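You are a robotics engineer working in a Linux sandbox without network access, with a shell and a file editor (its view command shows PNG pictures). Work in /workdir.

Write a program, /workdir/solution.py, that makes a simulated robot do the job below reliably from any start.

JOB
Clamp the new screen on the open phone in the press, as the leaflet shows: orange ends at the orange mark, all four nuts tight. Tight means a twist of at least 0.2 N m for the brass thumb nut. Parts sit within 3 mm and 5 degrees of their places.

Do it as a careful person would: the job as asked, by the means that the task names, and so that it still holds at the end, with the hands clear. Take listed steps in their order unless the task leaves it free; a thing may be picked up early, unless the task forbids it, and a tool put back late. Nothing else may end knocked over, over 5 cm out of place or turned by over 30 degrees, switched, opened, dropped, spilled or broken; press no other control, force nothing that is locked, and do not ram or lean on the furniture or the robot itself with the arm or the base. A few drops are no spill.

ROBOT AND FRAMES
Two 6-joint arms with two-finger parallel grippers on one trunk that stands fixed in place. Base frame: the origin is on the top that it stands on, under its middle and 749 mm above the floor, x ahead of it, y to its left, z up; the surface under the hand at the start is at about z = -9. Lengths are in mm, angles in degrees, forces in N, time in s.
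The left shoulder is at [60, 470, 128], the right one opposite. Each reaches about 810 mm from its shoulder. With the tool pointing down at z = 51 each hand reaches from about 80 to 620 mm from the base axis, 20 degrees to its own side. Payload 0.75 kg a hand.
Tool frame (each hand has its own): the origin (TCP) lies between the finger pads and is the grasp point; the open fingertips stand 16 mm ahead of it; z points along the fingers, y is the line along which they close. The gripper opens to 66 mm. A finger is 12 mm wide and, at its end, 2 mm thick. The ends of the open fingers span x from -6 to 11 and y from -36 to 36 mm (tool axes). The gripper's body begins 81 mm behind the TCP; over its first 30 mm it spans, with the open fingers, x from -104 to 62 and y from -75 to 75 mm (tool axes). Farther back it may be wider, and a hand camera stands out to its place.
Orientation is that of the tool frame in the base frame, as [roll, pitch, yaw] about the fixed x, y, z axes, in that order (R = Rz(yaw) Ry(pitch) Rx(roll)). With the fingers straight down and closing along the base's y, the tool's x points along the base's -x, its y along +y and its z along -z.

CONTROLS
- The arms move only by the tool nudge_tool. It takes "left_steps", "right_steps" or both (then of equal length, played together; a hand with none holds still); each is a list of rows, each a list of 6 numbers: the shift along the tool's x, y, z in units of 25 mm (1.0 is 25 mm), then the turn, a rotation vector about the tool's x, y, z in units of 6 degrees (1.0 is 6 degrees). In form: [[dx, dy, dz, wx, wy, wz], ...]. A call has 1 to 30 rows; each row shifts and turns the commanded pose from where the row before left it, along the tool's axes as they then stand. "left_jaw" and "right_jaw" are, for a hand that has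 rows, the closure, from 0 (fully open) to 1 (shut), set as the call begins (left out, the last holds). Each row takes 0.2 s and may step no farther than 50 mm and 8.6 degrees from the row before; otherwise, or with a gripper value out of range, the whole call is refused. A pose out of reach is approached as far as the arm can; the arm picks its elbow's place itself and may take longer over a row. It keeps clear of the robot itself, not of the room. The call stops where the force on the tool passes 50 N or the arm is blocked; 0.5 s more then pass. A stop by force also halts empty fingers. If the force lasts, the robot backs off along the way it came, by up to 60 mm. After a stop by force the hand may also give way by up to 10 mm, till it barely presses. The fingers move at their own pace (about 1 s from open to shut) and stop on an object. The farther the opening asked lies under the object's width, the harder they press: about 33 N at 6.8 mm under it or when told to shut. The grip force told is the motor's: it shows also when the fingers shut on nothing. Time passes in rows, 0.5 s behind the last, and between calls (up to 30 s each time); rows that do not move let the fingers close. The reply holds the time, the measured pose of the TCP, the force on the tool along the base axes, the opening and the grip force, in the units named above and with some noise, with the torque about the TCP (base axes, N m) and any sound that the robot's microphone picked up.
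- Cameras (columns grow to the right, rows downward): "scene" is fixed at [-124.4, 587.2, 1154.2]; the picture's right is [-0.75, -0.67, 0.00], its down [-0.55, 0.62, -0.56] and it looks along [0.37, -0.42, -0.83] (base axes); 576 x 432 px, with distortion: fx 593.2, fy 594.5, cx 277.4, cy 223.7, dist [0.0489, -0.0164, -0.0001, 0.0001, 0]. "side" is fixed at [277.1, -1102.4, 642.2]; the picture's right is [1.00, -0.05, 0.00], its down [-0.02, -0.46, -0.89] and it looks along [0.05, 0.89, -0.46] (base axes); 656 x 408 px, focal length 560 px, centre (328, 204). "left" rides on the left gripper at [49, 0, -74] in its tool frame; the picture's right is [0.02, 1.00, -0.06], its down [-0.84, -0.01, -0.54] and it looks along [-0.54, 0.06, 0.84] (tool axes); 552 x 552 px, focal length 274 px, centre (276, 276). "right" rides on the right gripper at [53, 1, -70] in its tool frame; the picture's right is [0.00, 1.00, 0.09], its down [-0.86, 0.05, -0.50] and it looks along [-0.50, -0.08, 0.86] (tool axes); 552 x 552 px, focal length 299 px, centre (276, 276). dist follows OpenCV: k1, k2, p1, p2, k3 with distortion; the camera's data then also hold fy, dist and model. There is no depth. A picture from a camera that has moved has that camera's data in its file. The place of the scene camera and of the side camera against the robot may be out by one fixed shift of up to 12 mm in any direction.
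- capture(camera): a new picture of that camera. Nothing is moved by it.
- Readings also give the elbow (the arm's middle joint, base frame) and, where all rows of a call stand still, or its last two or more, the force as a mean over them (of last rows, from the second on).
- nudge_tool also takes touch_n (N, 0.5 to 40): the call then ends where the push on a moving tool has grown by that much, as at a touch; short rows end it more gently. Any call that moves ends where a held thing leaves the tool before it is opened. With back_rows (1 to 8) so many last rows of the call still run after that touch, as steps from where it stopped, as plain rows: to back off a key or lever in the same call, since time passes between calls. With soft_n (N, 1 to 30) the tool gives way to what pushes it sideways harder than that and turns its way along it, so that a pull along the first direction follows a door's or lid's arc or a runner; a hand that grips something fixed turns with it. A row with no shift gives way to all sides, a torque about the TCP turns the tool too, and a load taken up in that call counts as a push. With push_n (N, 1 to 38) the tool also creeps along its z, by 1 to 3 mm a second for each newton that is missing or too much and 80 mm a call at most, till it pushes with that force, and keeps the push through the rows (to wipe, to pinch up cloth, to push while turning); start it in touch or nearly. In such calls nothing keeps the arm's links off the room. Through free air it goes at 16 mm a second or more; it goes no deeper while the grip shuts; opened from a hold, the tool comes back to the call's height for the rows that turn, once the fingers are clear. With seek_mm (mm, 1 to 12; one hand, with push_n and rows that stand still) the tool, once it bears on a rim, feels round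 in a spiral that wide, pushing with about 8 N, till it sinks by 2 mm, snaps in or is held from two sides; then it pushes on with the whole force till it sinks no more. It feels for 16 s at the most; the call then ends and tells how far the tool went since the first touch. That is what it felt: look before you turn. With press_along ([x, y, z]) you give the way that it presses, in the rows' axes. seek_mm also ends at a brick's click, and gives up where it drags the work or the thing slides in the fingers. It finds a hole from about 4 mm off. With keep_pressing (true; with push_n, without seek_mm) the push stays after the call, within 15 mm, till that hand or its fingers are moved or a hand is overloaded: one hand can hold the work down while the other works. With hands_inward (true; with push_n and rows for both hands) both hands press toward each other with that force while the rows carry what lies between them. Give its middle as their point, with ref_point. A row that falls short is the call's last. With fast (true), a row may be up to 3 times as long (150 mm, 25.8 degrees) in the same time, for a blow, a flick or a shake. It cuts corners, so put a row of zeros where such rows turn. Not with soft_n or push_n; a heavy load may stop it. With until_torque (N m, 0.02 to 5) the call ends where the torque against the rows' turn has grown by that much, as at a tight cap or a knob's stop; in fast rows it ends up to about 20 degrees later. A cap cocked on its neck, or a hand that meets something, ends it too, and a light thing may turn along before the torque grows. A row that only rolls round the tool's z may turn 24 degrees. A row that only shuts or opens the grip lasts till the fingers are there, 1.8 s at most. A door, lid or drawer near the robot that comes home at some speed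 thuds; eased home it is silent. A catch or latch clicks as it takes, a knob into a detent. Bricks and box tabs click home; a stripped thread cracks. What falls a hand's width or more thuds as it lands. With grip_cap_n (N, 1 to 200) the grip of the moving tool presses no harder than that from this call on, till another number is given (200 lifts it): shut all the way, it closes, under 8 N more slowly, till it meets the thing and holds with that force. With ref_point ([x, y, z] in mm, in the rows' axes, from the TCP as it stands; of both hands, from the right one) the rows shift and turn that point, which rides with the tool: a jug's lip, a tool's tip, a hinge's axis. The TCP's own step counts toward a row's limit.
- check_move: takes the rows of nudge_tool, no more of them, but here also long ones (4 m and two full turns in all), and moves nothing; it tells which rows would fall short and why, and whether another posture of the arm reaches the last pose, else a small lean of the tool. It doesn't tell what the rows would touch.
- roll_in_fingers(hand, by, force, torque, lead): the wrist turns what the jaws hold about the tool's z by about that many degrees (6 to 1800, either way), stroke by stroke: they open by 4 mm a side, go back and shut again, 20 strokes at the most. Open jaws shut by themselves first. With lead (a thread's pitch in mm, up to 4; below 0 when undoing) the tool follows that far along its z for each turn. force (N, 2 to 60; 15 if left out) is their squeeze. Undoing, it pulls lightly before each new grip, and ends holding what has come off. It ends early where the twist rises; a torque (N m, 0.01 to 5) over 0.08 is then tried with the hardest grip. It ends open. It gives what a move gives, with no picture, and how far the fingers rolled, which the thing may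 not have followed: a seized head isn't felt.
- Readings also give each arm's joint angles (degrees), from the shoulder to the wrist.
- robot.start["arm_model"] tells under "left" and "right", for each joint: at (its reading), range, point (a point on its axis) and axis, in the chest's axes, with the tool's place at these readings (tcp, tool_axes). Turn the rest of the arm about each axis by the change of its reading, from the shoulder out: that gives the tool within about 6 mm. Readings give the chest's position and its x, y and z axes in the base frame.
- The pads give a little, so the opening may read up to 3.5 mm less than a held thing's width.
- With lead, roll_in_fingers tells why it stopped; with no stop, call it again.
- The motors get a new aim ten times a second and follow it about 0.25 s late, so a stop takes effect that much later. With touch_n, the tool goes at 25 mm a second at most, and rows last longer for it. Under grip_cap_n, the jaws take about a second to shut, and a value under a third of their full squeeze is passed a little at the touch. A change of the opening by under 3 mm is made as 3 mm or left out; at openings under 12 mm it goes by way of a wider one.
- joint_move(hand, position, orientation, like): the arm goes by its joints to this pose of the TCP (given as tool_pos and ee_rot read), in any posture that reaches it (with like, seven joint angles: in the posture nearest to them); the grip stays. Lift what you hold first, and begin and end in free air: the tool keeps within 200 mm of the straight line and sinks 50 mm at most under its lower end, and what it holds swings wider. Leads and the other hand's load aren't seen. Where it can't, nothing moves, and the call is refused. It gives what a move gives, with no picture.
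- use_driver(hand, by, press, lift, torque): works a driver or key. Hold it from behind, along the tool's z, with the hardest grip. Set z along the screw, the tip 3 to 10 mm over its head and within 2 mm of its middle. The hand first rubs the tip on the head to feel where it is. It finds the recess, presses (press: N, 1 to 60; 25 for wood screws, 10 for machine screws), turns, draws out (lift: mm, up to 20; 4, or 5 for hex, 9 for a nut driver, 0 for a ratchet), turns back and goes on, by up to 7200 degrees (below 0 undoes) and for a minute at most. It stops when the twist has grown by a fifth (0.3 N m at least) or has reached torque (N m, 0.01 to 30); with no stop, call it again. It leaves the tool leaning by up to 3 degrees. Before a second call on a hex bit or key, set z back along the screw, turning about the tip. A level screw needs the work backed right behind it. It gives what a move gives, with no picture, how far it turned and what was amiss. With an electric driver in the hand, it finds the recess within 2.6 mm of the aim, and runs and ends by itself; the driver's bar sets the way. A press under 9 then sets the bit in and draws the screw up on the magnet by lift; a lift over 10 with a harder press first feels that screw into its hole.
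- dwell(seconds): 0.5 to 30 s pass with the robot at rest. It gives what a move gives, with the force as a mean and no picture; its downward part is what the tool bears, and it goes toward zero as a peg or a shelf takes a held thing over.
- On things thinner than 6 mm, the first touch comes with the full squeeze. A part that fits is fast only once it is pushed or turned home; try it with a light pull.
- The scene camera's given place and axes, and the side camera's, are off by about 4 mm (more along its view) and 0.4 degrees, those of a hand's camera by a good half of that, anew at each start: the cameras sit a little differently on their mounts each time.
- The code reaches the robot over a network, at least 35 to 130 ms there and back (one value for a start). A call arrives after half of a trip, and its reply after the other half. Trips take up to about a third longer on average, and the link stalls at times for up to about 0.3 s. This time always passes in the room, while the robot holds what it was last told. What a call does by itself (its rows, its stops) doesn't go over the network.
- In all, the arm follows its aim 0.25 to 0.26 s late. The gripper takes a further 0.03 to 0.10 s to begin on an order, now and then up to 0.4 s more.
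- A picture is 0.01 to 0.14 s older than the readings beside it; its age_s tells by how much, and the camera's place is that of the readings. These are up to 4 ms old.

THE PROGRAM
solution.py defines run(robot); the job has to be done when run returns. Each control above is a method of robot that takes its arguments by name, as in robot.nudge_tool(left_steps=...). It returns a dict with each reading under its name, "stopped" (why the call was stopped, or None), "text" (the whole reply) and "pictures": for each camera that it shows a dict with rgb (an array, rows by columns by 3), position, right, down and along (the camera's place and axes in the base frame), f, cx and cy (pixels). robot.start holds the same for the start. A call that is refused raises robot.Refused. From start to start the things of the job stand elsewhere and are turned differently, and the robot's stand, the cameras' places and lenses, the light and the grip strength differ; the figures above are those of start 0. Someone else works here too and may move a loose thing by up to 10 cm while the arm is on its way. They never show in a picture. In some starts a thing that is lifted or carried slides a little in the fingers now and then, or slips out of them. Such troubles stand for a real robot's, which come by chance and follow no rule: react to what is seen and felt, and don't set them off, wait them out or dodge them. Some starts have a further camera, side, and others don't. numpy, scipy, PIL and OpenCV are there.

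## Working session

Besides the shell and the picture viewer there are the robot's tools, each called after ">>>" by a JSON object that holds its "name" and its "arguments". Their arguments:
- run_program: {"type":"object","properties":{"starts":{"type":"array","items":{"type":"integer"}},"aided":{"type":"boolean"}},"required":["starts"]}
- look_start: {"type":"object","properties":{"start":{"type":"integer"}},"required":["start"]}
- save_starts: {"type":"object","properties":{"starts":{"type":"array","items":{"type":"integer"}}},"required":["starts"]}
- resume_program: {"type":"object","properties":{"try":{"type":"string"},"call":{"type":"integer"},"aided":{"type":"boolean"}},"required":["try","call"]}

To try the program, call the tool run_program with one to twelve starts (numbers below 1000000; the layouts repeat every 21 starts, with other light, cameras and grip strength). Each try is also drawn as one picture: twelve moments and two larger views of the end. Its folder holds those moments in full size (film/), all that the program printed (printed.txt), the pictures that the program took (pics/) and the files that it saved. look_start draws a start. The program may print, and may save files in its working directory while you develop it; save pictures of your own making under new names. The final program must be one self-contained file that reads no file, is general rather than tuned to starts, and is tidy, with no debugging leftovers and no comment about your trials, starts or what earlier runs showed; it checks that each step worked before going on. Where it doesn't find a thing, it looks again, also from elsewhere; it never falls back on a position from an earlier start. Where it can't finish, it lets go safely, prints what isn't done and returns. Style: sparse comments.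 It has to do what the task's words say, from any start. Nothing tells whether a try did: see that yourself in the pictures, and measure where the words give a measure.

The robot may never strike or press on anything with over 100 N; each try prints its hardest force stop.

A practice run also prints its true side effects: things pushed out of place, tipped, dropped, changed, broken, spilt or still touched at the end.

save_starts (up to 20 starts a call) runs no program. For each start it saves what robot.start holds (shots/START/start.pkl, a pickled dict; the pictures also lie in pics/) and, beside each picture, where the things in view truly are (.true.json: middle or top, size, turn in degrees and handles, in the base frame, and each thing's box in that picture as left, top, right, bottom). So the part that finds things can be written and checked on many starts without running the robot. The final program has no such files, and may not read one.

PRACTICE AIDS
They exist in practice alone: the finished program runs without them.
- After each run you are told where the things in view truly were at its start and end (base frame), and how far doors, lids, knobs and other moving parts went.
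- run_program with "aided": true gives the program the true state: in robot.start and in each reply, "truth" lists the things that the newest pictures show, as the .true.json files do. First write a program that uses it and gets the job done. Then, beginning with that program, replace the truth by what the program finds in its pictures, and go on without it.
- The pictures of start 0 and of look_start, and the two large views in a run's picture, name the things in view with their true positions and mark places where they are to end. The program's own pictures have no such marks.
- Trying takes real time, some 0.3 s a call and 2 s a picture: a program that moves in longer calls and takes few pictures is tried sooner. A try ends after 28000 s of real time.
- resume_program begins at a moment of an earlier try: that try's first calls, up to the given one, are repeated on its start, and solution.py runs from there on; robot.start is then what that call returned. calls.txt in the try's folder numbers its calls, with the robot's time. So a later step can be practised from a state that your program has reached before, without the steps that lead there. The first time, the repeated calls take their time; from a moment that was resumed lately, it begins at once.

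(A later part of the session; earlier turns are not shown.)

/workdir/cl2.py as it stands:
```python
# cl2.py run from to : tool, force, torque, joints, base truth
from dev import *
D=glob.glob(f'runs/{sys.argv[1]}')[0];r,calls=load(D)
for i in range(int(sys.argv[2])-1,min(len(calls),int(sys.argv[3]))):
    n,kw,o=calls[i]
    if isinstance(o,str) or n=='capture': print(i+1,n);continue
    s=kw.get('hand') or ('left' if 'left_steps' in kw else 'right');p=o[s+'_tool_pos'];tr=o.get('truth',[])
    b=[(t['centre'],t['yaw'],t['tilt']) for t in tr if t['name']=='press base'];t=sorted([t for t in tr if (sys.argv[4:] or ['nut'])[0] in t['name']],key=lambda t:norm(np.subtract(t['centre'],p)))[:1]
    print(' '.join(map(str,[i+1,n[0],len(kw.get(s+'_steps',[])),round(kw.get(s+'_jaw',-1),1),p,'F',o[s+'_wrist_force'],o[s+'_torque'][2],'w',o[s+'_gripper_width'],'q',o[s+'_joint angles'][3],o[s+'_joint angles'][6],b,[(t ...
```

```bash
cd /workdir && cat src/i_job.py
```

```text
# ---------------------------------------------------------------- knowing what is where

SURVEY = {  # x, y, z, yaw, pitch
    "right": [(200, -200, 240, 0, 0), (270, -260, 240, -85, 0), (330, -250, 240, 0, 0), (410, -160, 230, 0, 15),
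              (380, -20, 230, 10, 10), (270, -60, 220, 60, 5)],
    "left": [(420, 330, 230, 0, 20), (350, 400, 240, 0, 0), (260, 380, 240, -45, -10), (110, 250, 240, -90, -10),
             (150, 180, 240, -70, 5), (240, 220, 240, 0, 0), (380, 150, 230, 0, 10), (280, 100, 220, -60, 5)]}
BASE_VIEWS = [(0, 0, 230), (0, 25, 200), (80, 12, 210), (-80, 12, 210), (-150, 25, 200)]  # turn, lean, distance
CLOSE_VIEWS = [(-100, 0, 200), (0, 15, 190), (100, 0, 200)]
KIT_Y = (-345, 510)  # other kits lie beyond
TIGHT = 0.2  # N m


class Lost(Trouble):
    """A part, or else the base, is not where it was."""

    def __init__(self, part=None):
        super().__init__(f"the {(part.kind if part else PRESS).name} is not where it was")
        self.part = part


class Moved(Trouble):
    """A part was seen in a new place."""


class Bench:
    def __init__(self, robot):
        self.arms = [Arm(robot, "right"), Arm(robot, "left")]
        self.world = World(self.arms)
        self.arm = self.spot = None
        self.load = self.held = self.grasped = None  # the part in the hand; its pose there, now and at first
        self.parts, self.hints, self.rest = [], [], []

    @property
    def scale(self):
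        return self.world.scale

    @property
    def base(self):
        return self.world.pose(self.spot)

    def seat_pose(self, kind, index, like=None):
        """A seat, turned as near to the pose `like` as the part's symmetry allows."""
        seat = SEATS[kind][index]
        T = self.base @ pose(seat[:3, 3] * self.scale, seat[:3, :3])
        return T if like is None else T @ pose(yaw=kind.period * round(yaw_of(inv(T) @ like) / kind.period))

    def of_kind(self, kind):
        return [part for part in self.parts if part.kind is kind]

    def missing(self, kind):
        return len(self.of_kind(kind)) < len(SEATS[kind])

    def free_seats(self, kind):
        return [i for i in range(len(SEATS[kind])) if all(part.seat != i for part in self.of_kind(kind))]

    def things(self):
        return [Part(PRESS, self.base)] + self.parts

    def in_the_way(self, T, skip=None):
        """The base and the parts that may hide something at T."""
        return [(PRESS.shape, self.base)] + [
            (part.kind.shape, self.arm.tool() @ self.held if part is self.load else part.T) for part in self.parts
            if part is not skip and (part is self.load or norm((part.T - T)[:2, 3]) < 130)]

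    # ---- moving about

    def floor(self, p, hang=17.0):
        """The lowest safe height of the tool over a point."""
        gap = footprint_gap(PRESS, self.base, self.scale, p) if self.spot else 0
        tops = [apply(part.T, part.kind.corners(self.scale))[:, 2].max() + 15 for part in self.parts
                if part is not self.load and norm(part.T[:2, 3] - p[:2]) < 150]
        return hang + max(tops + [self.world.table + np.interp(gap, [85, 130], [88, 48]) * self.scale])

    def park(self, arm):
        arm.travel(tool_down([300, -470 * arm.sign, 230], 0), self.floor, 40)

    def use(self, arm):
        if arm is not self.arm:
            self.park(self.arms[1 - self.arms.index(arm)])
            self.arm = arm

    def view_of(self, point, turn, lean, distance):
        """A picture of a point from a side and distance; None if the arm cannot take it."""
        arm = self.arm
        out = unit((point - arm.chain.shoulder) * [1, 1, 0])
        upright = tool_down(point, np.degrees(np.arctan2(out[1], out[0])) + turn)[:3, :3]
        for extra in range(0, 40, 4):
            R = rot(np.cross(out, Z) * (lean + extra)) @ upright
            T = pose(arm.clear(point - R @ (arm.mount[:3, 3] + np.array([-0.33, 0, 0.94]) * distance), self.floor), R)
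            if arm.margin(T) > 3:
                try:
                    arm.travel(T, self.floor, 40)
                except Trouble:
                    break
                return arm.look()
        return None

    def look_around(self):
        views = []
        for arm in sorted(self.arms, key=lambda arm: arm is not self.arm):
            self.use(arm)
            arm.jaws(OPEN)
            for x, y, z, yaw, pitch in SURVEY[arm.side]:
                shift = np.random.uniform(-1, 1, 2) * 20 * bool(self.spot)
                try:
                    arm.travel(tool_down([x, y, z + shift[0]], yaw + shift[1], pitch), self.floor, 40)
                except Trouble:
                    continue
                views.append(arm.look())
        return views

    # ---- the base

    def move_base(self, T):
        for part in self.parts:
            if part.seat is not None:
                part.T = pose([*T[:2, 3], self.world.table], yaw=yaw_of(T)) @ inv(self.base) @ part.T
        self.spot = Spot(*T[:2, 3], yaw_of(T))

    def find_base(self, views):
        fits = [fit for view in views for fit in scan(view, PRESS, self.world.table, self.scale, 5)]
        if fits:
            self.move_base(max(fits, key=lambda fit: fit.rating ** 3 * fit.count).T)
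        return bool(fits)

    def calibrate(self):
        """Look at the base from several sides with each arm, to learn where the hands truly are."""
        for arm in sorted(self.arms, key=lambda arm: arm is not self.arm):
            self.use(arm)
            for attempt in range(3):
                seen = []
                for turn, lean, distance in BASE_VIEWS:
                    view = self.view_of(self.base[:3, 3] + 15 * Z, turn + 20 * attempt, lean, distance)
                    fit = examine(view, PRESS, self.base, self.scale, 30, 9, loose=4) if view else Fit(self.base)
                    dbg('calib', arm.side, round(fit.score, 2), round(float(fit.rating), 2))
                    if fit.score > 0.42:
                        fit = fit_shape([view], PRESS.shape, fit.T, self.scale, [5, 5, 8, 4, 4, 4], 2)
                        seen.append(Sighting(self.spot, view, fit, self.scale))
                        self.world.sightings.append(seen[-1])
                        self.world.solve()
                    elif view:
                        self.find_base([view])
                dbg('misfit', np.array([s.misfit for s in seen]), self.world.table, self.scale)
                if sum(sighting.misfit < 25 and sighting.spot is self.spot for sighting in seen) >= 4:
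                    break
                self.world.sightings = [sighting for sighting in self.world.sightings if sighting not in seen]
                self.world.solve()
                self.move_base(self.base)
            else:
                return False
        return True

    def track_base(self, view, anew=False):
        """Measure the loose base again, as this arm sees it from here; tells how far it has moved."""
        others, before = self.in_the_way(self.base)[1:], self.base
        fit = examine(view, PRESS, before, self.scale, 3, 0, others)
        for shift, turn, enough in ((18, 12, 0.5), (60, 24, 0.4)):
            if fit.score < enough:
                fit = best_of([fit, examine(view, PRESS, before, self.scale, shift, turn, others)])
        change = untwist(inv(before) @ fit.T)
        dbg('base', round(fit.score, 2), round(float(fit.rating), 2), round(fit.count), change)
        if fit.score < 0.33 + 0.1 * (norm(change[:2]) > 6):
            raise Lost()
        if anew or norm(change[:2]) > 1.5 or abs(change[5]) > 0.7:
            self.spot = Spot(*fit.T[:2, 3], yaw_of(fit.T))
        self.world.sightings.append(Sighting(self.spot, view, fit, self.scale))
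        self.world.solve(3)
        view.T = view.arm.camera(view.q)
        for part in self.parts:
            if part.seat is not None:
                part.T = self.base @ inv(before) @ part.T
        return norm(change[:2]) + abs(change[5])

    # ---- the parts

    def take_stock(self, views):
        """Find the parts that are missing; doubtful finds become hints."""
        for view in views:
            view.T = view.arm.camera(view.q)
        rated = []
        for kind in filter(self.missing, SEATS):
            z, guesses = self.world.table + kind.lift * self.scale, []
            for fit in sorted((fit for view in views for fit in scan(view, kind, z, self.scale)), key=lambda fit: -fit.rating):
                T = pose([*fit.T[:2, 3], z], yaw=yaw_of(fit.T))
                if KIT_Y[0] < T[1, 3] < KIT_Y[1] and all(
                        norm((T - other)[:2, 3]) > 7 or abs(wrap(yaw_of(inv(T) @ other), kind.period)) > 20 for other in guesses):
                    guesses.append(T)
            rated += [(support(views, kind, T, self.scale), kind, T) for T in guesses[:20]]
        self.hints = []
        for rating, kind, T in sorted(rated, key=lambda item: -item[0]):
            gaps = [footprint_gap(thing.kind, thing.T, self.scale, T[:3, 3]) for thing in self.things()]
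            if self.missing(kind):
                dbg('stock', kind.name, f'{rating:.2f} {T[0, 3]:.0f},{T[1, 3]:.0f},{yaw_of(T):.0f}', round(min(gaps)))
                if rating > 0.42 and min(gaps) > min(kind.size[:2]) / 2 - 6:
                    self.parts.append(Part(kind, T))
                elif all(norm((T - hint.T)[:2, 3]) > 50 for hint in self.hints + self.parts if hint.kind is kind):
                    self.hints.append(Part(kind, T))
        self.rest = self.rest or self.slots_of_rest()

    def slots_of_rest(self):
        """Phone, screen and plate lie in a row, so two of them tell where the third is."""
        row = [next((part.T for part in self.of_kind(kind)), None) for kind in (PHONE, SCREEN, PLATE)]
        found = [T for T in row if T is not None]
        if len(found) == 2:
            k = [T is None for T in row].index(True)
            a, b = (T[:3, 3] for T in found)
            found.append(pose(a + (b - a) * (-1, 0.5, 2)[k], found[0][:3, :3]))
            self.hints.insert(0, Part((PHONE, SCREEN, PLATE)[k], found[-1]))
        return [T[:3, 3] for T in found]

    def forget(self, part):
        self.parts.remove(part)
        self.hints.insert(0, part)

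    def inspect(self, part):
        """Look closely from three sides for a part that may lie near its last pose."""
        kind, table = part.kind, self.world.table
        for attempt in range(3):
            point = np.r_[part.T[:2, 3], min(part.T[2, 3], table + 30)]
            self.use(min(self.arms, key=lambda arm: abs(norm((point - arm.chain.shoulder)[:2]) - 380) - 40 * (arm is self.arm)))
            self.arm.jaws(OPEN, rows=1)
            views = [self.view_of(point, turn + 25 * attempt, lean, distance) for turn, lean, distance in CLOSE_VIEWS]
            views = [view for view in views if view]
            if footprint_gap(PRESS, self.base, self.scale, point) < 30:
                for view in views:
                    with contextlib.suppress(Lost):
                        self.track_base(view)
            twins = [kind.middle(twin.T, self.scale) for twin in self.of_kind(kind)]
            fit = hunt(views, kind, part.T, self.scale, table, self.in_the_way(part.T), twins)
            dbg('HUNT', kind.name, np.array([fit.rating, fit.score, fit.worst, fit.count]), keep_hunt(self, views, part, fit))
            if fit.rating < 0.25:
                return
            near, part.T = norm((fit.T - part.T)[:2, 3]) < 70, fit.T
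            if near and fit.rating > 0.5 - 0.06 * attempt:
                part.T, part.seat, part.wound = resting(kind, fit.T), None, 0.0
                self.parts.append(part)
                self.accept(part)
                return

    def find(self, kind):
        """Make sure that all parts of a kind are known."""
        for attempt in range(3):
            if attempt and self.missing(kind):
                self.take_stock(self.look_around())
            for hint in [hint for hint in self.hints if hint.kind is kind][:5]:
                if self.missing(kind):
                    self.inspect(hint)
            self.hints = [hint for hint in self.hints if hint.kind is not kind]
        return not self.missing(kind)

    def locate(self, part):
        """Bring a part's pose up to date from a new picture."""
        view, kind, others = self.arm.look(), part.kind, self.in_the_way(part.T, part)
        best = examine(view, kind, part.T, self.scale, 7, 6, others)
        if best.rating < 0.55:
            taken = [other for other in self.things() if other is not part]
            fits = [fit for fit in scan(view, kind, part.T[2, 3], self.scale) if norm((fit.T - part.T)[:2, 3]) < 130
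                    and all(footprint_gap(other.kind, other.T, self.scale, fit.T[:3, 3]) > 0 for other in taken)]
            fits = [fit for fit in fits if fit.rating > 0.5 and tilt_of(part.T) < 4]
            other = best_of(fits + [examine(view, kind, part.T, self.scale, 16, 9, others)])
            best = other if other.rating > best.rating + 0.05 else best
        change = untwist(inv(part.T) @ best.T) * [1, 1, 1, 1, 1, kind is not NUT]
        dbg('locate', kind.name, round(best.score, 2), round(float(best.rating), 2), round(best.count), change)
        if best.rating < 0.3:
            raise Lost(part)
        part.T = resting(kind, best.T, part.T)
        if norm(change[:2]) > 14 or abs(wrap(change[5], kind.period)) > 10:
            raise Moved(f"the {kind.name} has been moved")

    def track_load(self, view):
        """Measure how the part sits in the fingers; it may have slid or swung there."""
        kind, tool = self.load.kind, self.arm.tool()
        pivot, expected = tool @ PADS, tool @ (self.held if self.grasped is None else self.grasped)
        others = self.in_the_way(expected, self.load)
        freedom = [1, 1, 1, 1, 1, 0.05 if kind is NUT and abs(self.held[2, 2]) > 0.9 else 1]

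        def fit_from(T, sigma):
            return rate([view], kind, fit_shape([view], kind.shape, T, self.scale, np.multiply(sigma, freedom), 5, others, pivot=pivot), self.scale)

        def doubted(fit):
            return fit.rating - 0.06 - min(0.12, 0.015 * norm(rotvec(inv(expected) @ fit.T)))

        best = fit_from(expected, [1.2, 1.5, 1, 1, 1, 1.5] if self.grasped is None else 0.5)
        swings = [pivot @ twist([0, 0, 0, 0, swing, 0]) @ inv(pivot) @ tool @ self.held for swing in (0, 7, -7, 16, -16)]
        slid = max((fit_from(T, [3, 2, 3, 2, 5, 2]) for swung in swings
                    for T in [swung] + view.search(kind.shape, swung, self.scale, 10, step=1, others=others, count=2)), key=doubted)
        dbg('load', np.array([best.rating, slid.rating]), round(best.count), untwist(inv(pivot) @ best.T @ inv(expected) @ pivot), *([] if doubted(slid) <= best.rating else ['SLID', untwist(inv(pivot) @ slid.T @ inv(expected) @ pivot)]), self.arm.width)
        if doubted(slid) > best.rating:
            best, self.grasped = slid, None
        if best.rating < 0.22:
            raise Trouble(f"the {kind.name} cannot be made out in the hand")
< truncated lines 293-347 >
...:
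            raise Trouble(f"the fingers do not get round the {kind.name}")

    def pick(self, part, way):
        self.approach(part, way)
        arm = self.arm
        arm.jaws(0, part.kind.squeeze, 7)
        dbg('width', arm.width, round(way.width, 1), arm.reply[arm.side + '_grasp_force'])
        if not way.width - 5.5 < arm.width < way.width + 2.5:
            raise Trouble(f"the grip missed the {part.kind.name}")
        self.load, self.held, self.grasped = part, inv(arm.tool()) @ part.T @ way.lean, None
        part.seat = None
        self.lift()
        self.track_load(arm.look())

    def carry_floor(self, p):
        tool = self.arm.tool()
        return self.floor(p, max(17, tool[2, 3] - apply(tool @ self.held, self.load.kind.corners(self.scale))[:, 2].min()))

    def lift(self):
        here = self.arm.tool()
        self.arm.glide(self.arm.within_reach(raised(here, max(5, self.carry_floor(here[:3, 3]) - here[2, 3]))), 10)

    def tool_for(self, goal):
        return self.arm.within_reach(goal @ inv(self.held))

    def miss(self, goal):
        return untwist(inv(goal) @ self.arm.tool() @ self.held)

    def let_go(self):
        arm = self.arm
        if self.load:
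            self.load.T = arm.tool() @ self.held
        self.load = None
        arm.jaws(arm.width + 8)
        here = arm.tool()
        height = max(20, self.floor(here[:3, 3]) - here[2, 3])
        arm.glide(arm.within_reach(here @ pose(-Z * height)), 10)

    def set_down(self, goal):
        arm, part = self.arm, self.load
        arm.travel(self.tool_for(raised(goal, 50)), self.carry_floor, 20)
        with contextlib.suppress(Trouble):
            self.track_load(arm.look())
        arm.glide(self.tool_for(raised(goal, 6)))
        arm.settle(self.tool_for(raised(goal, 5)), 1, 3, height=1)
        arm.glide(self.tool_for(raised(goal, part.kind.drop - 1)), 3, exact=False)
        self.let_go()
        part.T = resting(part.kind, part.T, ground=apply(goal, part.kind.corners(self.scale))[:, 2].min())

    def hover(self, goal, height):
        """Carry the load over its seat, and follow the base if that has been moved."""
        for _ in range(3):
            self.arm.travel(self.tool_for(raised(goal(), height)), self.carry_floor, 20)
            if self.track(True) < 6:
                break

    def line_up(self, goal, height):
        """Hold the part a little above its seat, true to the base as last seen."""
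        arm, below = self.arm, height - self.miss(goal())[2]
        if below > 2:
            arm.glide(arm.within_reach(raised(arm.tool(), below + 3)), 5)
            self.track()
        arm.glide(self.tool_for(raised(goal(), height + 1)), 8)
        self.track()
        arm.settle(self.tool_for(raised(goal(), height)))
        dbg('lined up', self.miss(goal()), true_miss(self.load.kind, goal()))

    def wiggle(self, goal, radius):
        """Circle the held part round a pose while it bears down."""
        arm, path = self.arm, []
        for k in range(17):
            swing = pose(rot(Z * 45 * k) @ X * radius * (k < 16), yaw=0.5 * radius * np.sin(k * np.pi / 8))
            path.append(arm.nearby(self.tool_for(goal @ swing), arm.q))
        arm.follow(path, exact=False)

    def insert(self, part, index, way):
        kind, guide = part.kind, part.kind.guide * self.scale

        def goal():
            return self.seat_pose(kind, index, way.goal)

        def sunk_to(height):
            self.track()
            miss = self.miss(goal())
            dbg('down', round(height, 1), miss, self.arm.reply[self.arm.side + '_wrist_force'], true_miss(kind, goal()))
            return miss[2] < height + 1.5 and norm(miss[3:5]) < 2.5

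        self.hover(goal, self.world.table + HOVER * self.scale - goal()[2, 3])
        for attempt in range(4):
            self.line_up(goal, guide + 3)
            for height in sorted({max(kind.drop, guide - 7), kind.drop}, reverse=True):
                self.arm.glide(self.tool_for(raised(goal(), height - 1.3)), 2.5, exact=False)
                if not sunk_to(height):
                    self.wiggle(raised(goal(), height - 1.3), 1.2 + 0.5 * attempt)
                    if not sunk_to(height):
                        break
            else:
                if kind is not PLATE or norm(self.miss(goal())[:2]) < 1 + 0.3 * attempt:
                    self.let_go()
                    return self.confirm(part, goal)
        raise Trouble(f"the {kind.name} does not go into its seat")

    def confirm(self, part, goal):
        self.arm.jaws(OPEN, rows=3)
        view = self.arm.look()
        self.track_base(view)
        fit = examine(view, part.kind, goal(), self.scale, 3, 3, self.in_the_way(part.T, part), 0.5)
        dbg('CONFIRM', part.kind.name, round(float(fit.rating), 2), untwist(inv(goal()) @ fit.T), true_miss(part.kind, goal()))
        part.T = fit.T
        if fit.rating < 0.35 or not self.accept(part):
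            raise Lost(part)

    # ---- nuts

    def feel_for_stud(self, goal):
        """Rub the nut to and fro on the stud's tip; once it stops following the hand, tells where it is caught."""
        arm, places = self.arm, []
        for k in range(9):
            arm.glide(self.tool_for(pose(rot(Z * 135 * k) @ X * 3) @ goal), 1.5, exact=False)
            places.append((arm.tool() @ self.held)[:3, 3])
            dbg('feel', (places[-1] - goal[:3, 3]).round(1), arm.reply[arm.side + '_wrist_force'][2], true_miss(NUT, goal))
            if k > 1 and all(norm((a - b)[:2]) < 2.2 for a, b in itertools.combinations(places[-3:], 2)):
                return pose(np.mean(places[-3:], 0), goal[:3, :3])
        return None

    def start_nut(self, nut, index, way):
        arm = self.arm

        def goal():
            seat = self.seat_pose(NUT, index, way.goal)
            return pose(seat[:3, 3], (seat @ way.grip @ self.held)[:3, :3])

        self.hover(goal, 24)
        for attempt in range(3):
            self.line_up(goal, 9)
            if abs(self.held[2, 2]) < np.cos(8 * DEG) or abs(self.held[0, 3] - 2) > 7:
                raise Trouble("the nut has shifted in the fingers")
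            arm.glide(self.tool_for(raised(goal(), -1)), 1.5, exact=False)
            caught = self.feel_for_stud(raised(goal(), -1.5 - 0.7 * attempt))
            dbg('nut down', self.miss(goal()), true_miss(NUT, goal()), caught is not None)
            if caught is not None:
                break
        else:
            raise Trouble("the nut does not go onto its stud")
        nut.T, nut.seat, nut.wound, self.load = pose(caught[:3, 3]), index, 0.0, None
        turns = np.arange(0, 160 - arm.rolled(), 7.5)
        arm.follow([arm.joints(self.tool_for(raised(turned(caught, -turn), -2))) for turn in turns], exact=False)

    def nut_grip(self, nut, heading, offset):
        return self.arm.within_reach(tool_down(nut.T[:3, 3] + 18.5 * Z, heading) @ pose(-offset * X))

    def regrip(self, nut, firm):
        """Let go, wind the wrist back, look where the nut is and take it again; tells the hand's heading."""
        arm, width = self.arm, NUT.size[0] * self.scale
        arm.jaws(2 * width, rows=3)
        arm.roll(-160 - arm.rolled())
        heading, view = yaw_of(arm.tool() @ pose(R=POINT_DOWN)), arm.look()
        fit = best_of(examine(view, NUT, nut.T, self.scale, shift, 0, (), 1.5) for shift in (5, 15))
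        dbg('regrip', nut.wound, round(float(fit.rating), 2), (fit.T - nut.T)[:3, 3], round(tilt_of(fit.T), 1), round(fit.T[2, 3] - self.seat_pose(NUT, nut.seat)[2, 3], 1), true_miss(NUT, nut.T))
        if fit.rating < 0.3 or tilt_of(fit.T) > 8:
            raise Lost(nut)
        nut.T = pose([*fit.T[:2, 3], max(fit.T[2, 3], self.world.table + BAR_TOP * self.scale)])
        arm.settle(self.nut_grip(nut, heading, 2 * firm), 0.6, 4, height=0.6)
        arm.jaws(0, FULL_GRIP if firm else 20, 5)
        if abs(arm.width - width + 1.5) > 3.5:
            raise Lost(nut)
        return heading

    def firm_stroke(self, nut, free, careful):
        """Turn about the stud in steps; tells the twists met beyond the `free` ones of running down."""
        arm, heading, hard = self.arm, self.regrip(nut, True), []
        width = arm.width
        while arm.rolled() < (160 if hard else 105) and len(hard) < 9 and max(hard, default=0) < TIGHT + 0.16:
            angle = 5 if hard or (careful and arm.rolled() < -110) else 20
            steps = np.linspace(heading, heading - angle, angle // 7 + 2)[1:]
            arm.follow([arm.nearby(self.nut_grip(nut, step, 2), arm.q) for step in steps], exact=False, rest=3)
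            heading, torque = steps[-1], arm.reply[arm.side + "_torque"][2]
            slipping = arm.width < width - 1.9 or norm((arm.tool() - self.nut_grip(nut, heading, 2))[:2, 3]) > 5
            if hard or slipping or torque > np.median(free) + 0.14:
                hard.append(torque - np.median(free))
            else:
                free += [torque] * (angle > 5)
                nut.wound += angle
            if slipping:
                break
        dbg('stroke', nut.wound, np.array(free[-6:]), np.array(hard), arm.width, round(arm.rolled()), round(np.median(free), 2))
        return hard

    def tighten(self, nut):
        """Run the nut down and turn it until, in two grips, it has resisted by more than the twist asked for."""
        arm, free, peaks = self.arm, [0.07] * 3, []
        while nut.wound < 900:
            self.regrip(nut, False)
            if nut.wound < 600:
                arm.glide(raised(arm.tool(), -1.5), exact=False)
            arm.roll(320)
            nut.wound += 320
        while nut.wound < 3600 and len(peaks) < 8 and not nut.tight:
            peaks += sorted(self.firm_stroke(nut, free, bool(peaks)))[-1:]
            nut.tight = sum(peak > TIGHT + 0.04 for peak in peaks) > 1
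        self.let_go()
        if not nut.tight:
            raise Trouble("a nut does not get tight")

    def return_to(self, nut):
        """Get the fingers back round a nut that is already on its stud."""
        way = self.planner().best_way(nut, nut.T)
        if way.arm is None:
            raise Trouble("a nut is out of reach")
        self.approach(nut, way)

    # ---- the order of work

    def next_move(self, kind):
        """Match the loose parts of a kind to its free seats; no seat means a stop on the table."""
        loose, planner = [part for part in self.of_kind(kind) if part.seat is None], self.planner()
        for part in loose:
            if tilt_of(part.T) > 60:
                return part, None, planner.best_tumble(part)
        ways = {(part, i): planner.best_way(part, self.seat_pose(kind, i)) for part in loose for i in self.free_seats(kind)}
        pairs = min((list(zip(loose, order)) for order in itertools.permutations(self.free_seats(kind))),
                    key=lambda pairs: sum(min(ways[pair].cost, 70) for pair in pairs))
        part, index = min(pairs, key=lambda pair: (footprint_gap(PRESS, self.base, self.scale, pair[0].T[:3, 3]) > 20, ways[pair].cost))
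        way = ways[part, index]
        detour = 70 if kind.lift else 25
        if way.cost > detour + 5:
            stopover = planner.best_stopover(part, self.seat_pose(kind, index))
            dbg('stopover', way.cost, stopover.cost)
            if stopover.cost + detour < way.cost:
                return part, None, stopover
        return part, index, way

    def step(self, kind):
        """Bring one part of a kind nearer to its place."""
        for nut in self.of_kind(NUT):
            if nut.seat is not None and not nut.tight:
                self.return_to(nut)
                return self.tighten(nut)
        part, index, way = self.next_move(kind)
        if way.arm is None:
            raise Lost(part)
        dbg('=== MOVE', kind.name, part.T[:3, 3], round(tilt_of(part.T)), index, way.arm.side, way.key[1:], round(way.cost, 1), SPY.t)
        part.failed.append(way.key)
        try:
            self.pick(part, way)
        except Moved:
            part.failed = []
            raise
        if index is None:
            self.set_down(way.goal)
        elif kind is NUT:
            self.start_nut(part, index, way)
            self.tighten(part)
        else:
            self.insert(part, index, way)
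        part.failed = []

    def back_off(self):
        """Get the hand empty and clear after something went wrong."""
        arm, part = self.arm, self.load
        if part:
            arm.jaws(0, part.kind.squeeze, 7)
        if part and arm.width > 3:
            with contextlib.suppress(Trouble):
                self.lift()
                return self.set_down(self.lay_by(part))
        if self.load:
            self.forget(part)
        self.let_go()

    def lay_by(self, part):
        """Where to put the load down: where it came from if that is sound, or else on a free spot."""
        now = self.arm.tool() @ self.held
        goals = [resting(part.kind, turned(pose(spot, now[:3, :3]), turn), ground=spot[2])
                 for spot in self.planner().free_spots(part) for turn in (0, 60, -60, 120, -120)]
        if tilt_of(part.T) < 1 and footprint_gap(PRESS, self.base, self.scale, part.T[:3, 3]) > 10:
            goals.insert(0, part.T)
        return max(goals, key=lambda goal: min(3, *(self.arm.margin(raised(goal, dz) @ inv(self.held)) for dz in (0, 50))))

    def undone(self):
        return [kind for kind, seats in SEATS.items() if sum(part.done for part in self.of_kind(kind)) < len(seats)]

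    def get_ready(self):
        for _ in range(3):
            views = self.look_around()
            if self.find_base(views) and self.calibrate():
                return self.take_stock(views)
        raise Trouble("the press base was not found")

    def work(self):
        self.get_ready()
        for kind, seats in SEATS.items():
            for _ in range(9 + 3 * len(seats)):
                if not self.find(kind) or kind not in self.undone():
                    break
                try:
                    self.step(kind)
                except Trouble as trouble:
                    dbg('TROUBLE', trouble)
                    self.recover(trouble)
            if kind in self.undone():
                raise Trouble(f"a {kind.name} " + ("was not found" if self.missing(kind) else "could not be fitted"))

    def recover(self, trouble):
        for _ in range(3):
            with contextlib.suppress(Trouble):
                self.back_off()
                break
        if isinstance(trouble, Lost) and trouble.part:
            self.forget(trouble.part)
        elif isinstance(trouble, Lost):
            self.find_base(self.look_around())


def run(robot):
    job = Job(robot)
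    try:
        job.work()
    except Trouble as trouble:
        print(f"Stopped, as {trouble}. Not done: {', '.join(kind.name for kind in job.undone())}.")
    if job.arm:
        with contextlib.suppress(Trouble):
            job.park(job.arm)
```

```bash
cd /workdir && cat src/e_arm.py; cat x5.py; python3 cl2.py 024_start11 12 21
```

```text
# ---------------------------------------------------------------- one arm

OPEN = 66.0
FRONT = 430.0  # the hand roams freely only this side of the leaflet
# degrees by which each joint trails its aim: sag under weight, friction, friction under weight
SLACK = np.array([[0, 1.13, 0.61, 0.65, 0.55, 0], [0.27, 0.14, 0.25, 0.07, 0.07, 0.26], [0, 0.56, 0.22, 0, 0.1, 0]])
SLACK_SPREAD = np.array([[0, 0.1, 0.08, 0.2, 0.15, 0], [0.05] * 6, [0, 0.06, 0.06, 0, 0.06, 0]])


class Trouble(Exception):
    pass


class Arm:
    """Moves the true tool pose, making up for joint offsets, sag and friction."""

    def __init__(self, robot, side):
        self.robot, self.side = robot, side
        self.sign = 1 if side == "right" else -1
        shoulder = np.add(robot.start["arm_model"][side]["point"][1], np.round(robot.start["chest position"]))
        self.chain = Chain(shoulder, self.sign)
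        self.errors = np.zeros(18)  # joint offsets, flex under weight, camera mount, shoulder
        self.slack, self.slack_cov = SLACK.ravel(), np.diag(SLACK_SPREAD.ravel()) ** 2
        self.read(robot.start)
        self.aim = None
        self.sigma = np.repeat([1.0, 2.5, 0.4, 2.5, 0.25, 4.0], 3)
        self.find_mount(View(robot.start["pictures"][side]))

    def read(self, reply):
        self.reply = reply
        self.width = reply[self.side + "_gripper_width"]
        q = np.delete(np.array(reply[self.side + "_joint angles"], float), 2)
        R = Rotation.from_euler("xyz", reply[self.side + "_ee_rot"], degrees=True).as_matrix()
        T = self.chain.forward(q)
        gap = np.r_[reply[self.side + "_tool_pos"] - T[:3, 3], rotvec(R @ T[:3, :3].T)]
        J = self.jacobian(q)
        self.q = q + np.linalg.solve(J.T @ J + np.eye(6), J.T @ gap)

    def jacobian(self, q, point=None):
        T, points, axes = self.chain.frames(q)
        return np.c_[np.cross(axes, (T[:3, 3] if point is None else point) - points) * DEG, axes].T

    def loads(self, q):
        """How much the arm's weight pulls on each joint, as a share of the usual."""
        T, points, axes = self.chain.frames(q)
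        mass = [0.4 * points[2] + 0.6 * points[3]] * 2 + [points[3]] + [T[:3, 3]] * 3
        return (np.cross(mass - points, -Z) * axes).sum(1) / [1, 350, 300, 200, 200, 1]

    def error_map(self, q):
        return np.c_[np.eye(6), self.loads(q)[:, None] * np.eye(3)[[0, 0, 1, 2, 2, 2]]]

    def tool(self, q=None):
        q = self.q if q is None else q
        return pose(self.errors[15:]) @ self.chain.forward(q + self.error_map(q) @ self.errors[:9])

    def camera(self, q=None):
        return self.tool(q) @ self.mount @ twist(self.errors[9:15])

    def joints(self, T):
        q = self.chain.inverse(pose(-self.errors[15:]) @ T)
        return q - self.error_map(q - self.errors[:6]) @ self.errors[:9]

    def margin(self, T):
        """Degrees left to the nearest joint limit; below zero the pose is out of reach."""
        q = self.joints(T)
        return min((q - LOW).min(), (HIGH - q).min())

    def lag_map(self, q, way):
        load = self.loads(q)
        return np.hstack([np.diag(load), -np.diag(way), -np.diag(way * np.abs(load))])

    def aim_for(self, q, way=np.zeros(6)):
        return np.clip(q - self.lag_map(q, way) @ self.slack, LOW - 1.5, HIGH + 1.5)

    def call(self, name, **args):
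        try:
            self.read(getattr(self.robot, name)(**args))
            problem = self.reply["stopped"] or ("short" in self.reply["text"] and "out of reach")
        except self.robot.Refused as refusal:
            problem = refusal
        if problem:
            self.aim = None
            raise Trouble(f"the {self.side} arm stopped ({problem})")

    def jump(self, aim):
        """Joint move to an aim; unlike rows, it gathers no error."""
        T = self.chain.forward(aim)
        self.aim = aim
        self.call("joint_move", hand=self.side, position=T[:3, 3].tolist(), like=np.insert(aim, 2, 0).tolist(),
                  orientation=Rotation.from_matrix(T[:3, :3]).as_euler("xyz", degrees=True).tolist())

    def anchor(self):
        if self.aim is None:
            self.jump(self.aim_for(self.q))

    def send(self, aims, **extra):
        """Play a list of joint aims as rows."""
        self.anchor()
        rows, T = [], self.chain.forward(self.aim)
        for aim in aims:
            step = untwist(inv(T) @ self.chain.forward(aim))
            pieces = int(max(norm(step[:3]) / 45, norm(step[3:]) / 8)) + 1
            for k in range(1, pieces + 1):
                after = self.chain.forward(self.aim + (aim - self.aim) * k / pieces)
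                rows.append((untwist(inv(T) @ after) / [25, 25, 25, 6, 6, 6]).tolist())
                T = after
            self.aim = aim
        for first in range(0, len(rows), 30):
            self.call("nudge_tool", **{self.side + "_steps": rows[first:first + 30]}, **extra)

    def follow(self, path, exact=True, rest=1, dither=0.0):
        """Lead the joints along a path, each aimed ahead by the width of its friction.

        Only a move that ends in free air may be exact. The motors ignore tiny changes of aim, hence the dither.
        """
        start, last, way, aims = self.q, self.q, np.zeros(6), []
        needed = np.abs(np.array(path) - start).max(0) > [0.02, 0.02, 0.03, 0.04, 0.04, 0.1]
        for q in path:
            way, last = np.where(np.abs(q - last) > 0.004, np.sign(q - last), way) * needed, q
            aims = (aims or [self.aim_for(start, 0.8 * way)]) + [self.aim_for(q, way)]
        if not exact:
            return self.send(aims + aims[-1:] * rest)
        if len(path) > 1:
            self.send(aims[:-1])
        self.jump(aims[-1] + dither * np.eye(6)[1])
        if norm((self.tool() - self.tool(last))[:3, 3]) > 10:
            self.aim = None
            raise Trouble(f"something is in the {self.side} arm's way")
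        self.learn(way, (way != 0) & (np.abs(self.q - start) > 0.07) & (self.aim > LOW + 0.5) & (self.aim < HIGH - 0.5))

    def learn(self, way, moved):
        H, spread = self.lag_map(self.q, way)[moved], np.linalg.pinv(self.jacobian(self.q))[moved] * np.repeat([0.5, 0.15], 3)
        miss = (self.q - self.aim)[moved] - H @ self.slack
        S = H @ self.slack_cov @ H.T + spread @ spread.T + np.eye(len(H)) * 0.04 ** 2
        gain = self.slack_cov @ H.T @ np.linalg.inv(S * max(1, miss @ np.linalg.inv(S) @ miss / 12))
        self.slack = self.slack + gain @ miss
        self.slack_cov = self.slack_cov - gain @ H @ self.slack_cov + np.diag(0.03 * SLACK_SPREAD.ravel()) ** 2

    def within_reach(self, T, most=24):
        """The pose, with the fingers leaning away from the shoulder if that is needed to get there."""
        across = np.cross(unit((T[:3, 3] - self.chain.shoulder) * [1, 1, 0]), Z)
        for lean in range(most + 1):
            leaning = pose(T[:3, 3], rot(across * lean) @ T[:3, :3])
            if self.joints(leaning)[2] > LOW[2] + 0.5:
                break
        return leaning

    def nearby(self, T, q):
        """Joint angles for T that keep the wrist's roll close to that in q."""
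        new = self.joints(T)
        new[5] = np.clip(q[5] + wrap(new[5] - q[5]), LOW[5], HIGH[5])
        return new

    def line(self, start, end, step, detour=None):
        """Joint angles that take the tool along a straight line, or the detour of it."""
        a, b = self.tool(start), self.tool(end)
        n = int(max(norm((b - a)[:3, 3]), 3 * np.abs(end - start).max()) / step) + 1
        path = []
        for share in np.arange(1, n) / n:
            q = start + share * (end - start)
            between, R = a + share * (b - a), self.tool(q)[:3, :3]
            R = rot(np.cross(R[:, 2], unit(between[:3, 2])) / DEG) @ R
            p = detour(between[:3, 3]) if detour else between[:3, 3]
            path.append(np.r_[self.joints(pose(p, R))[:5], q[5]])
        return path + [end]

    def glide(self, T, step=12.0, **options):
        self.follow(self.line(self.q, self.nearby(T, self.q), step), **options)

    def clear(self, p, floor):
        """The nearest point that is above floor(point) and clear of the robot and the leaflet."""
        p = np.array([min(p[0], FRONT), p[1], p[2]])
        for centre, radius in ((self.chain.shoulder, 225), (0 * Z, 190)):
            out = (p - centre) * [1, 1, 0]
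            p += unit(out) * max(0, radius - norm(out))
        return np.r_[p[:2], max(p[2], floor(p))]

    def travel(self, T, floor, step=25.0):
        """Go anywhere: straight out into the clear, across, and straight in."""
        def detour(p):
            return self.clear(p, floor)

        if self.margin(T) < -1:
            raise Trouble(f"the {self.side} arm does not reach that far")
        ends = self.q, self.joints(T)
        gates = [self.nearby(self.within_reach(pose(detour(self.tool(q)[:3, 3]), self.tool(q)[:3, :3])), q) for q in ends]
        self.follow(self.line(ends[0], gates[0], step) + self.line(*gates, step, detour) + self.line(gates[1], ends[1], step))

    def settle(self, T, tolerance=0.35, tries=10, height=0.3):
        """Correct the pose in small steps; the waist, or the rest, stays put once it is right."""
        target, out = self.nearby(T, self.q), unit((T[:3, 3] - self.chain.shoulder) * [1, 1, 0])
        for k in range(tries):
            miss, q = self.jacobian(self.q) @ (target - self.q) / (tolerance + 0.03 * k), target.copy()
            across, along = abs(miss[:3] @ np.cross(Z, out)), np.hypot(miss[:3] @ out, height * miss[2])
            if max(across, along, 0.6 * norm(miss[3:])) < 1:
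                break
            if norm(miss[3:5]) < 1.5:
                good = np.array([across, along, along, across, along, 1]) < 1
                q[good] = self.q[good]
            self.follow([q], dither=0.07 * (-1) ** k)

    def jaws(self, width, squeeze=200, rows=4):
        """Move the fingers, with the joints eased so that the hand stays where it is."""
        closure = float(np.clip(1 - width / OPEN, 0, 1))
        self.send([self.aim_for(self.q)] * rows, grip_cap_n=squeeze, **{self.side + "_jaw": closure})

    def roll(self, angle, step=24.0):
        """Turn about the fingers' axis alone; clockwise from above is positive."""
        n = int(abs(angle) / step) + 1
        self.anchor()
        self.call("nudge_tool", **{self.side + "_steps": [[0, 0, 0, 0, 0, float(angle / n / 6)]] * n})
        self.aim = self.aim + np.eye(6)[5] * self.sign * angle

    def rolled(self):
        return self.sign * self.q[5]

    def look(self, reply=None):
        view = View((reply or self.robot.capture(camera=self.side))["pictures"][self.side])
        view.arm, view.q, view.T = self, self.q, self.camera()
        view.cover(finger_shape(self.width), self.tool())
        return view

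    def find_mount(self, view):
        """Where the camera sits on the hand, from the open fingers in its picture."""
        self.mount = view.T = inv(self.chain.forward(self.q)) @ view.T
        fingers = finger_shape(self.width)
        sight = pose(R=self.mount[:3, :3])
        starts = [sight @ pose(p) @ inv(sight) for p in itertools.product((-3, 0, 3), repeat=3)]
        best = max((fit_shape([view], fingers, T, 1, [2.5, 2.5, 2.5, 0.2, 0.2, 0.2], 4, prior=np.eye(4)) for T in starts),
                   key=lambda fit: fit.score)
        if best.score > 0.6:
            self.mount = inv(best.T) @ self.mount
            self.sigma[9:12] = 0.5


def run(robot):
    job=resumed(robot,'runs/021_start11/state547.pkl');nut,index,way=[job.frame[k] for k in('part','index','way')];arm=job.arm;arm.aim=None;off=np.zeros(3)
    def goal():
        seat = job.seat_pose(NUT, index, way.goal)
        return pose(seat[:3, 3]+(seat@way.grip)[:3,:3]@off, (seat @ way.grip @ job.held)[:3, :3])
    job.hover(goal,22)
    for o in [(0,0,-1.5),(1,1,-1.5),(0,3,-1.5),(0,-4,-1.5),(-3,0,-1.5),(0,5.5,-1.5),(0,-5.5,-4),(0,5.5,-5),(0,0,-4),(0,0,0.5),(3,0,-1.5)]:
        off[:2]=o[:2];dbg('X ------',o)
        job.line_up(goal,9)
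        arm.glide(job.tool_for(raised(goal(), o[2]+.5)), 1.5, exact=False)
        c=job.feel_for_stud(raised(goal(),o[2]));dbg('X',c is not None,job.held[:3,3])
    job.start_nut(nut,index,way);job.tighten(nut)
12 n 9 -1 [346.6 7.8 85.8] F [5.5 -8.9 0.1] 02 w 27 q 48.9 122.8 [304 -51 31] -176 0 [341 3 74] -41 0
13 n 6 -1 [346.4 7 83.2] F [-8.2 10.7 -0.7] 07 w 26.8 q 48.8 122.5 [304 -50 31] -176 0 [341 2 71] -41 0
14 n 7 -1 [346.2 7.5 82.8] F [11.1 -16.9 -0.7] -07 w 26.8 q 51.4 122.7 [304 -50 31] -176 0 [341 2 71] -41 0
15 n 9 -1 [346.4 7 83.2] F [-6.3 11.2 -1.9] -0.13 w 26.8 q 48.9 122.8 [304 -50 31] -176 0 [341 2 71] -41 0
16 n 3 -1 [346.5 6.9 91.4] F [0.2 -0.5 -4] -04 w 26.8 q 47.3 122.8 [304 -50 31] -176 0 [342 2 79] -41 0
17 j 0 -1 [346.6 7.3 94.4] F [-0.2 -0.3 -4.6] 01 w 26.8 q 46.7 122.8 [304 -50 31] -176 0 [341 2 82] -41 0
18 capture
19 j 0 -1 [345.3 8.2 92.8] F [5.9 -11.2 0.7] -04 w 26.8 q 48 122.8 [304 -50 31] -176 0 [340 3 81] -41 0
20 capture
21 n 10 -1 [346.3 7.6 83.1] F [-1.4 1.9 1.3] 0 w 26.8 q 49.8 122.8 [305 -50 31] -176 0 [341 3 71] -41 0
```

```bash
cd /workdir && sed -n 288,350p src/i_job.py; cat cl2.py; cat runs/024_start11/out.txt; cat runs/024_start11/calls.txt | tail -30 | cut -c1-250
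```

```text
        dbg('load', np.array([best.rating, slid.rating]), round(best.count), untwist(inv(pivot) @ best.T @ inv(expected) @ pivot), *([] if doubted(slid) <= best.rating else ['SLID', untwist(inv(pivot) @ slid.T @ inv(expected) @ pivot)]), self.arm.width)
        if doubted(slid) > best.rating:
            best, self.grasped = slid, None
        if best.rating < 0.22:
            raise Trouble(f"the {kind.name} cannot be made out in the hand")
        self.held = inv(tool) @ best.T
        if self.grasped is None:
            self.grasped = self.held

    def track(self, anew=False):
        view = self.arm.look()
        moved = self.track_base(view, anew)
        self.track_load(view)
        return moved

    def accept(self, part):
        """Count a part as in place if it is."""
        for index in self.free_seats(part.kind) * (part.kind is not NUT):
            miss = untwist(inv(self.seat_pose(part.kind, index, part.T)) @ part.T)
            if norm(miss[:2]) < (1.9 if part.kind is PLATE else 2.5) and abs(miss[2]) < 2.2 and norm(miss[3:]) < 3.5:
                part.seat = index
        return part.seat is not None


# ---------------------------------------------------------------- the job

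class Job(Bench):
    def planner(self):
        return Planner(self.world, self.things(), self.rest)

    # ---- taking and placing

    def approach(self, part, way):
        """Bring the open fingers round a part, looking at it on the way."""
        arm, kind = way.arm, part.kind
        self.use(arm)
        arm.jaws(opening_for(way.width), rows=1)
        clear = (kind.size[2] - kind.tips[2]) * self.scale + 5
        if tilt_of(part.T) > 60:
            clear = 19 - apply(inv(way.grip), kind.corners(self.scale))[:, 2].min()

        def above(height):
            return arm.within_reach(part.T @ way.lean @ way.grip @ pose(-Z * height))

        arm.travel(above(clear + 90), self.floor, 30)
        self.locate(part)
        arm.glide(above(clear + 30), 20)
        self.locate(part)
        for _ in range(3):
            aimed = above(clear)
            arm.glide(aimed)
            arm.settle(aimed, 0.7, 3)
            self.locate(part)
            if norm((inv(arm.tool()) @ above(clear))[:2, 3]) < 2:
                break
        arm.settle(above(clear), 0.5 if way.width > 50 else 1.2, 5)
        arm.glide(above(0), 5)
        arm.settle(above(0), 0.8, 5, height=1)
        dbg('at grasp', untwist(inv(above(0)) @ arm.tool()), arm.reply[arm.side + '_wrist_force'])
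        if (inv(arm.tool()) @ above(0))[2, 3] > 2.5:
            raise Trouble(f"the fingers do not get round the {kind.name}")

    def pick(self, part, way):
# cl2.py run from to : tool, force, torque, joints, base truth
from dev import *
D=glob.glob(f'runs/{sys.argv[1]}')[0];r,calls=load(D)
for i in range(int(sys.argv[2])-1,min(len(calls),int(sys.argv[3]))):
    n,kw,o=calls[i]
    if isinstance(o,str) or n=='capture': print(i+1,n);continue
    s=kw.get('hand') or ('left' if 'left_steps' in kw else 'right');p=o[s+'_tool_pos'];tr=o.get('truth',[])
    b=[(t['centre'],t['yaw'],t['tilt']) for t in tr if t['name']=='press base'];t=sorted([t for t in tr if (sys.argv[4:] or ['nut'])[0] in t['name']],key=lambda t:norm(np.subtract(t['centre'],p)))[:1]
    print(' '.join(map(str,[i+1,n[0],len(kw.get(s+'_steps',[])),round(kw.get(s+'_jaw',-1),1),p,'F',o[s+'_wrist_force'],o[s+'_torque'][2],'w',o[s+'_gripper_width'],'q',o[s+'_joint angles'][3],o[s+'_joint angles'][6],b,[(t['centre'],t['yaw'],t['tilt']) for t in t]])).replace('.0','').replace(',','').replace('[(','').replace(')]',''))
[4] base 0.72 0.38 93 [ 0.19  0.22  0.16  0.12  0.28 -0.15]
[4] load [0.77 0.79] 39 [-0.05  0.1   0.12  0.02  0.04  0.  ] 27.0
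[4] X ------ (0, 0, -1.5)
[7] base 0.69 0.37 85 [ 0.23 -0.16 -0.04  0.15  0.2  -0.1 ]
[7] load [0.78 0.79] 39 [0.   0.08 0.09 0.01 0.03 0.  ] 27.0
[11] lined up [ 0.01  0.44  8.    0.15  0.18 -0.08] TRUE [-0.4  1.3  8.2] yaw 135 tilt 0 base [304.0, -51.0] -176.0
[13] feel [-0.1 -1.5  1.4] -0.7 TRUE [ 0.5 -0.4 -0.8] yaw 135 tilt 0 base [304.0, -50.0] -176.0
[14] feel [-0.1 -1.3  1.1] -0.7 TRUE [ 0.5 -0.4 -0.8] yaw 135 tilt 0 base [304.0, -50.0] -176.0
[15] feel [-0.  -1.4  1.3] -1.9 TRUE [ 0.5 -0.4 -0.8] yaw 135 tilt 0 base [304.0, -50.0] -176.0
[15] X True [ 2.84 -0.14 17.14]
[15] X ------ (1, 1, -1.5)
[18] base 0.7 0.36 84 [-0.33 -0.56 -0.13 -0.03  0.34 -0.3 ]
[18] load [0.78 0.81] 39 [-0.25  0.03 -0.01  0.01  0.09 -0.  ] 26.8
[20] base 0.69 0.37 86 [ 0.18 -0.31 -0.22 -0.05  0.26 -0.3 ]
[20] load [0.79 0.82] 39 [-0.25  0.04 -0.01  0.01  0.09 -0.  ] 26.8
[20] lined up [-0.03  0.31  9.51  0.14 -0.03 -0.06] TRUE [-0.8 -0.   9.2] yaw 135 tilt 0 base [304.0, -50.0] -176.0
[21]   reply nudge_tool ['stops so far: 1, the hardest at 50 N', 'stopped in row 9 (left hand): the force on the tool passed its limit at 50 N (the readings are from after the stop); the commanded pose is now the measured one']
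[21] Traceback (most recent call last):
  File "solution.py", line 1915, in run
    try: _run(SPY)
         ~~~~^^^^^
  File "solution.py", line 1887, in run
    arm.glide(job.tool_for(raised(goal(), o[2]+.5)), 1.5, exact=False)
    ~~~~~~~~~^^^^^^^^^^^^^^^^^^^^^^^^^^^^^^^^^^^^^^^^^^^^^^^^^^^^^^^^^
  File "solution.py", line 689, in glide
    self.follow(self.line(self.q, self.nearby(T, self.q), step), **options)
    ~~~~~~~~~~~^^^^^^^^^^^^^^^^^^^^^^^^^^^^^^^^^^^^^^^^^^^^^^^^^^^^^^^^^^^^
  File "solution.py", line 1941, in follow
    _follow(s,path,**kw);m.update(aim=s.aim,q=s.q,call=len(CALLS),err=(s.tool()-s.tool(path[-1]))[:3,3]);MOVES.append(m)
    ~~~~~~~^^^^^^^^^^^^^
  File "solution.py", line 643, in follow
    return self.send(aims + aims[-1:] * rest)
           ~~~~~~~~~^^^^^^^^^^^^^^^^^^^^^^^^^
  File "solution.py", line 630, in send
    self.call("nudge_tool", **{self.side + "_steps": rows[first:first + 30]}, **extra)
    ~~~~~~~~~^^^^^^^^^^^^^^^^^^^^^^^^^^^^^^^^^^^^^^^^^^^^^^^^^^^^^^^^^^^^^^^^^^^^^^^^^
  File "solution.py", line 604, in call
    raise Trouble(f"the {self.side} arm stopped ({problem})")
<run_path>.Trouble: the left arm stopped (stopped in row 9 (left hand): the force on the tool passed its limit at 50 N (the readings are from after the stop); the commanded pose is now the measured one)

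[21] cpu 1 t 824.9
539 789.4 s nudge_tool
540 790.4 s joint_move
541 790.7 s capture
542 792.4 s nudge_tool
543 793.4 s joint_move
544 795.6 s nudge_tool
545 797.8 s nudge_tool
546 798.8 s joint_move
547 799.0 s capture
548 799.9 s joint_move
549 803.3 s nudge_tool
550 804.1 s joint_move
551 804.2 s capture
552 805.6 s nudge_tool
553 806.5 s joint_move
554 806.5 s capture
555 807.7 s joint_move
556 808.5 s joint_move
557 809.4 s joint_move
558 810.2 s joint_move
559 812.6 s nudge_tool
560 814.4 s nudge_tool
561 816.5 s nudge_tool
562 818.9 s nudge_tool
563 820.1 s nudge_tool
564 821.0 s joint_move
565 821.0 s capture
566 822.2 s joint_move
567 822.3 s capture
568 824.9 s nudge_tool
```

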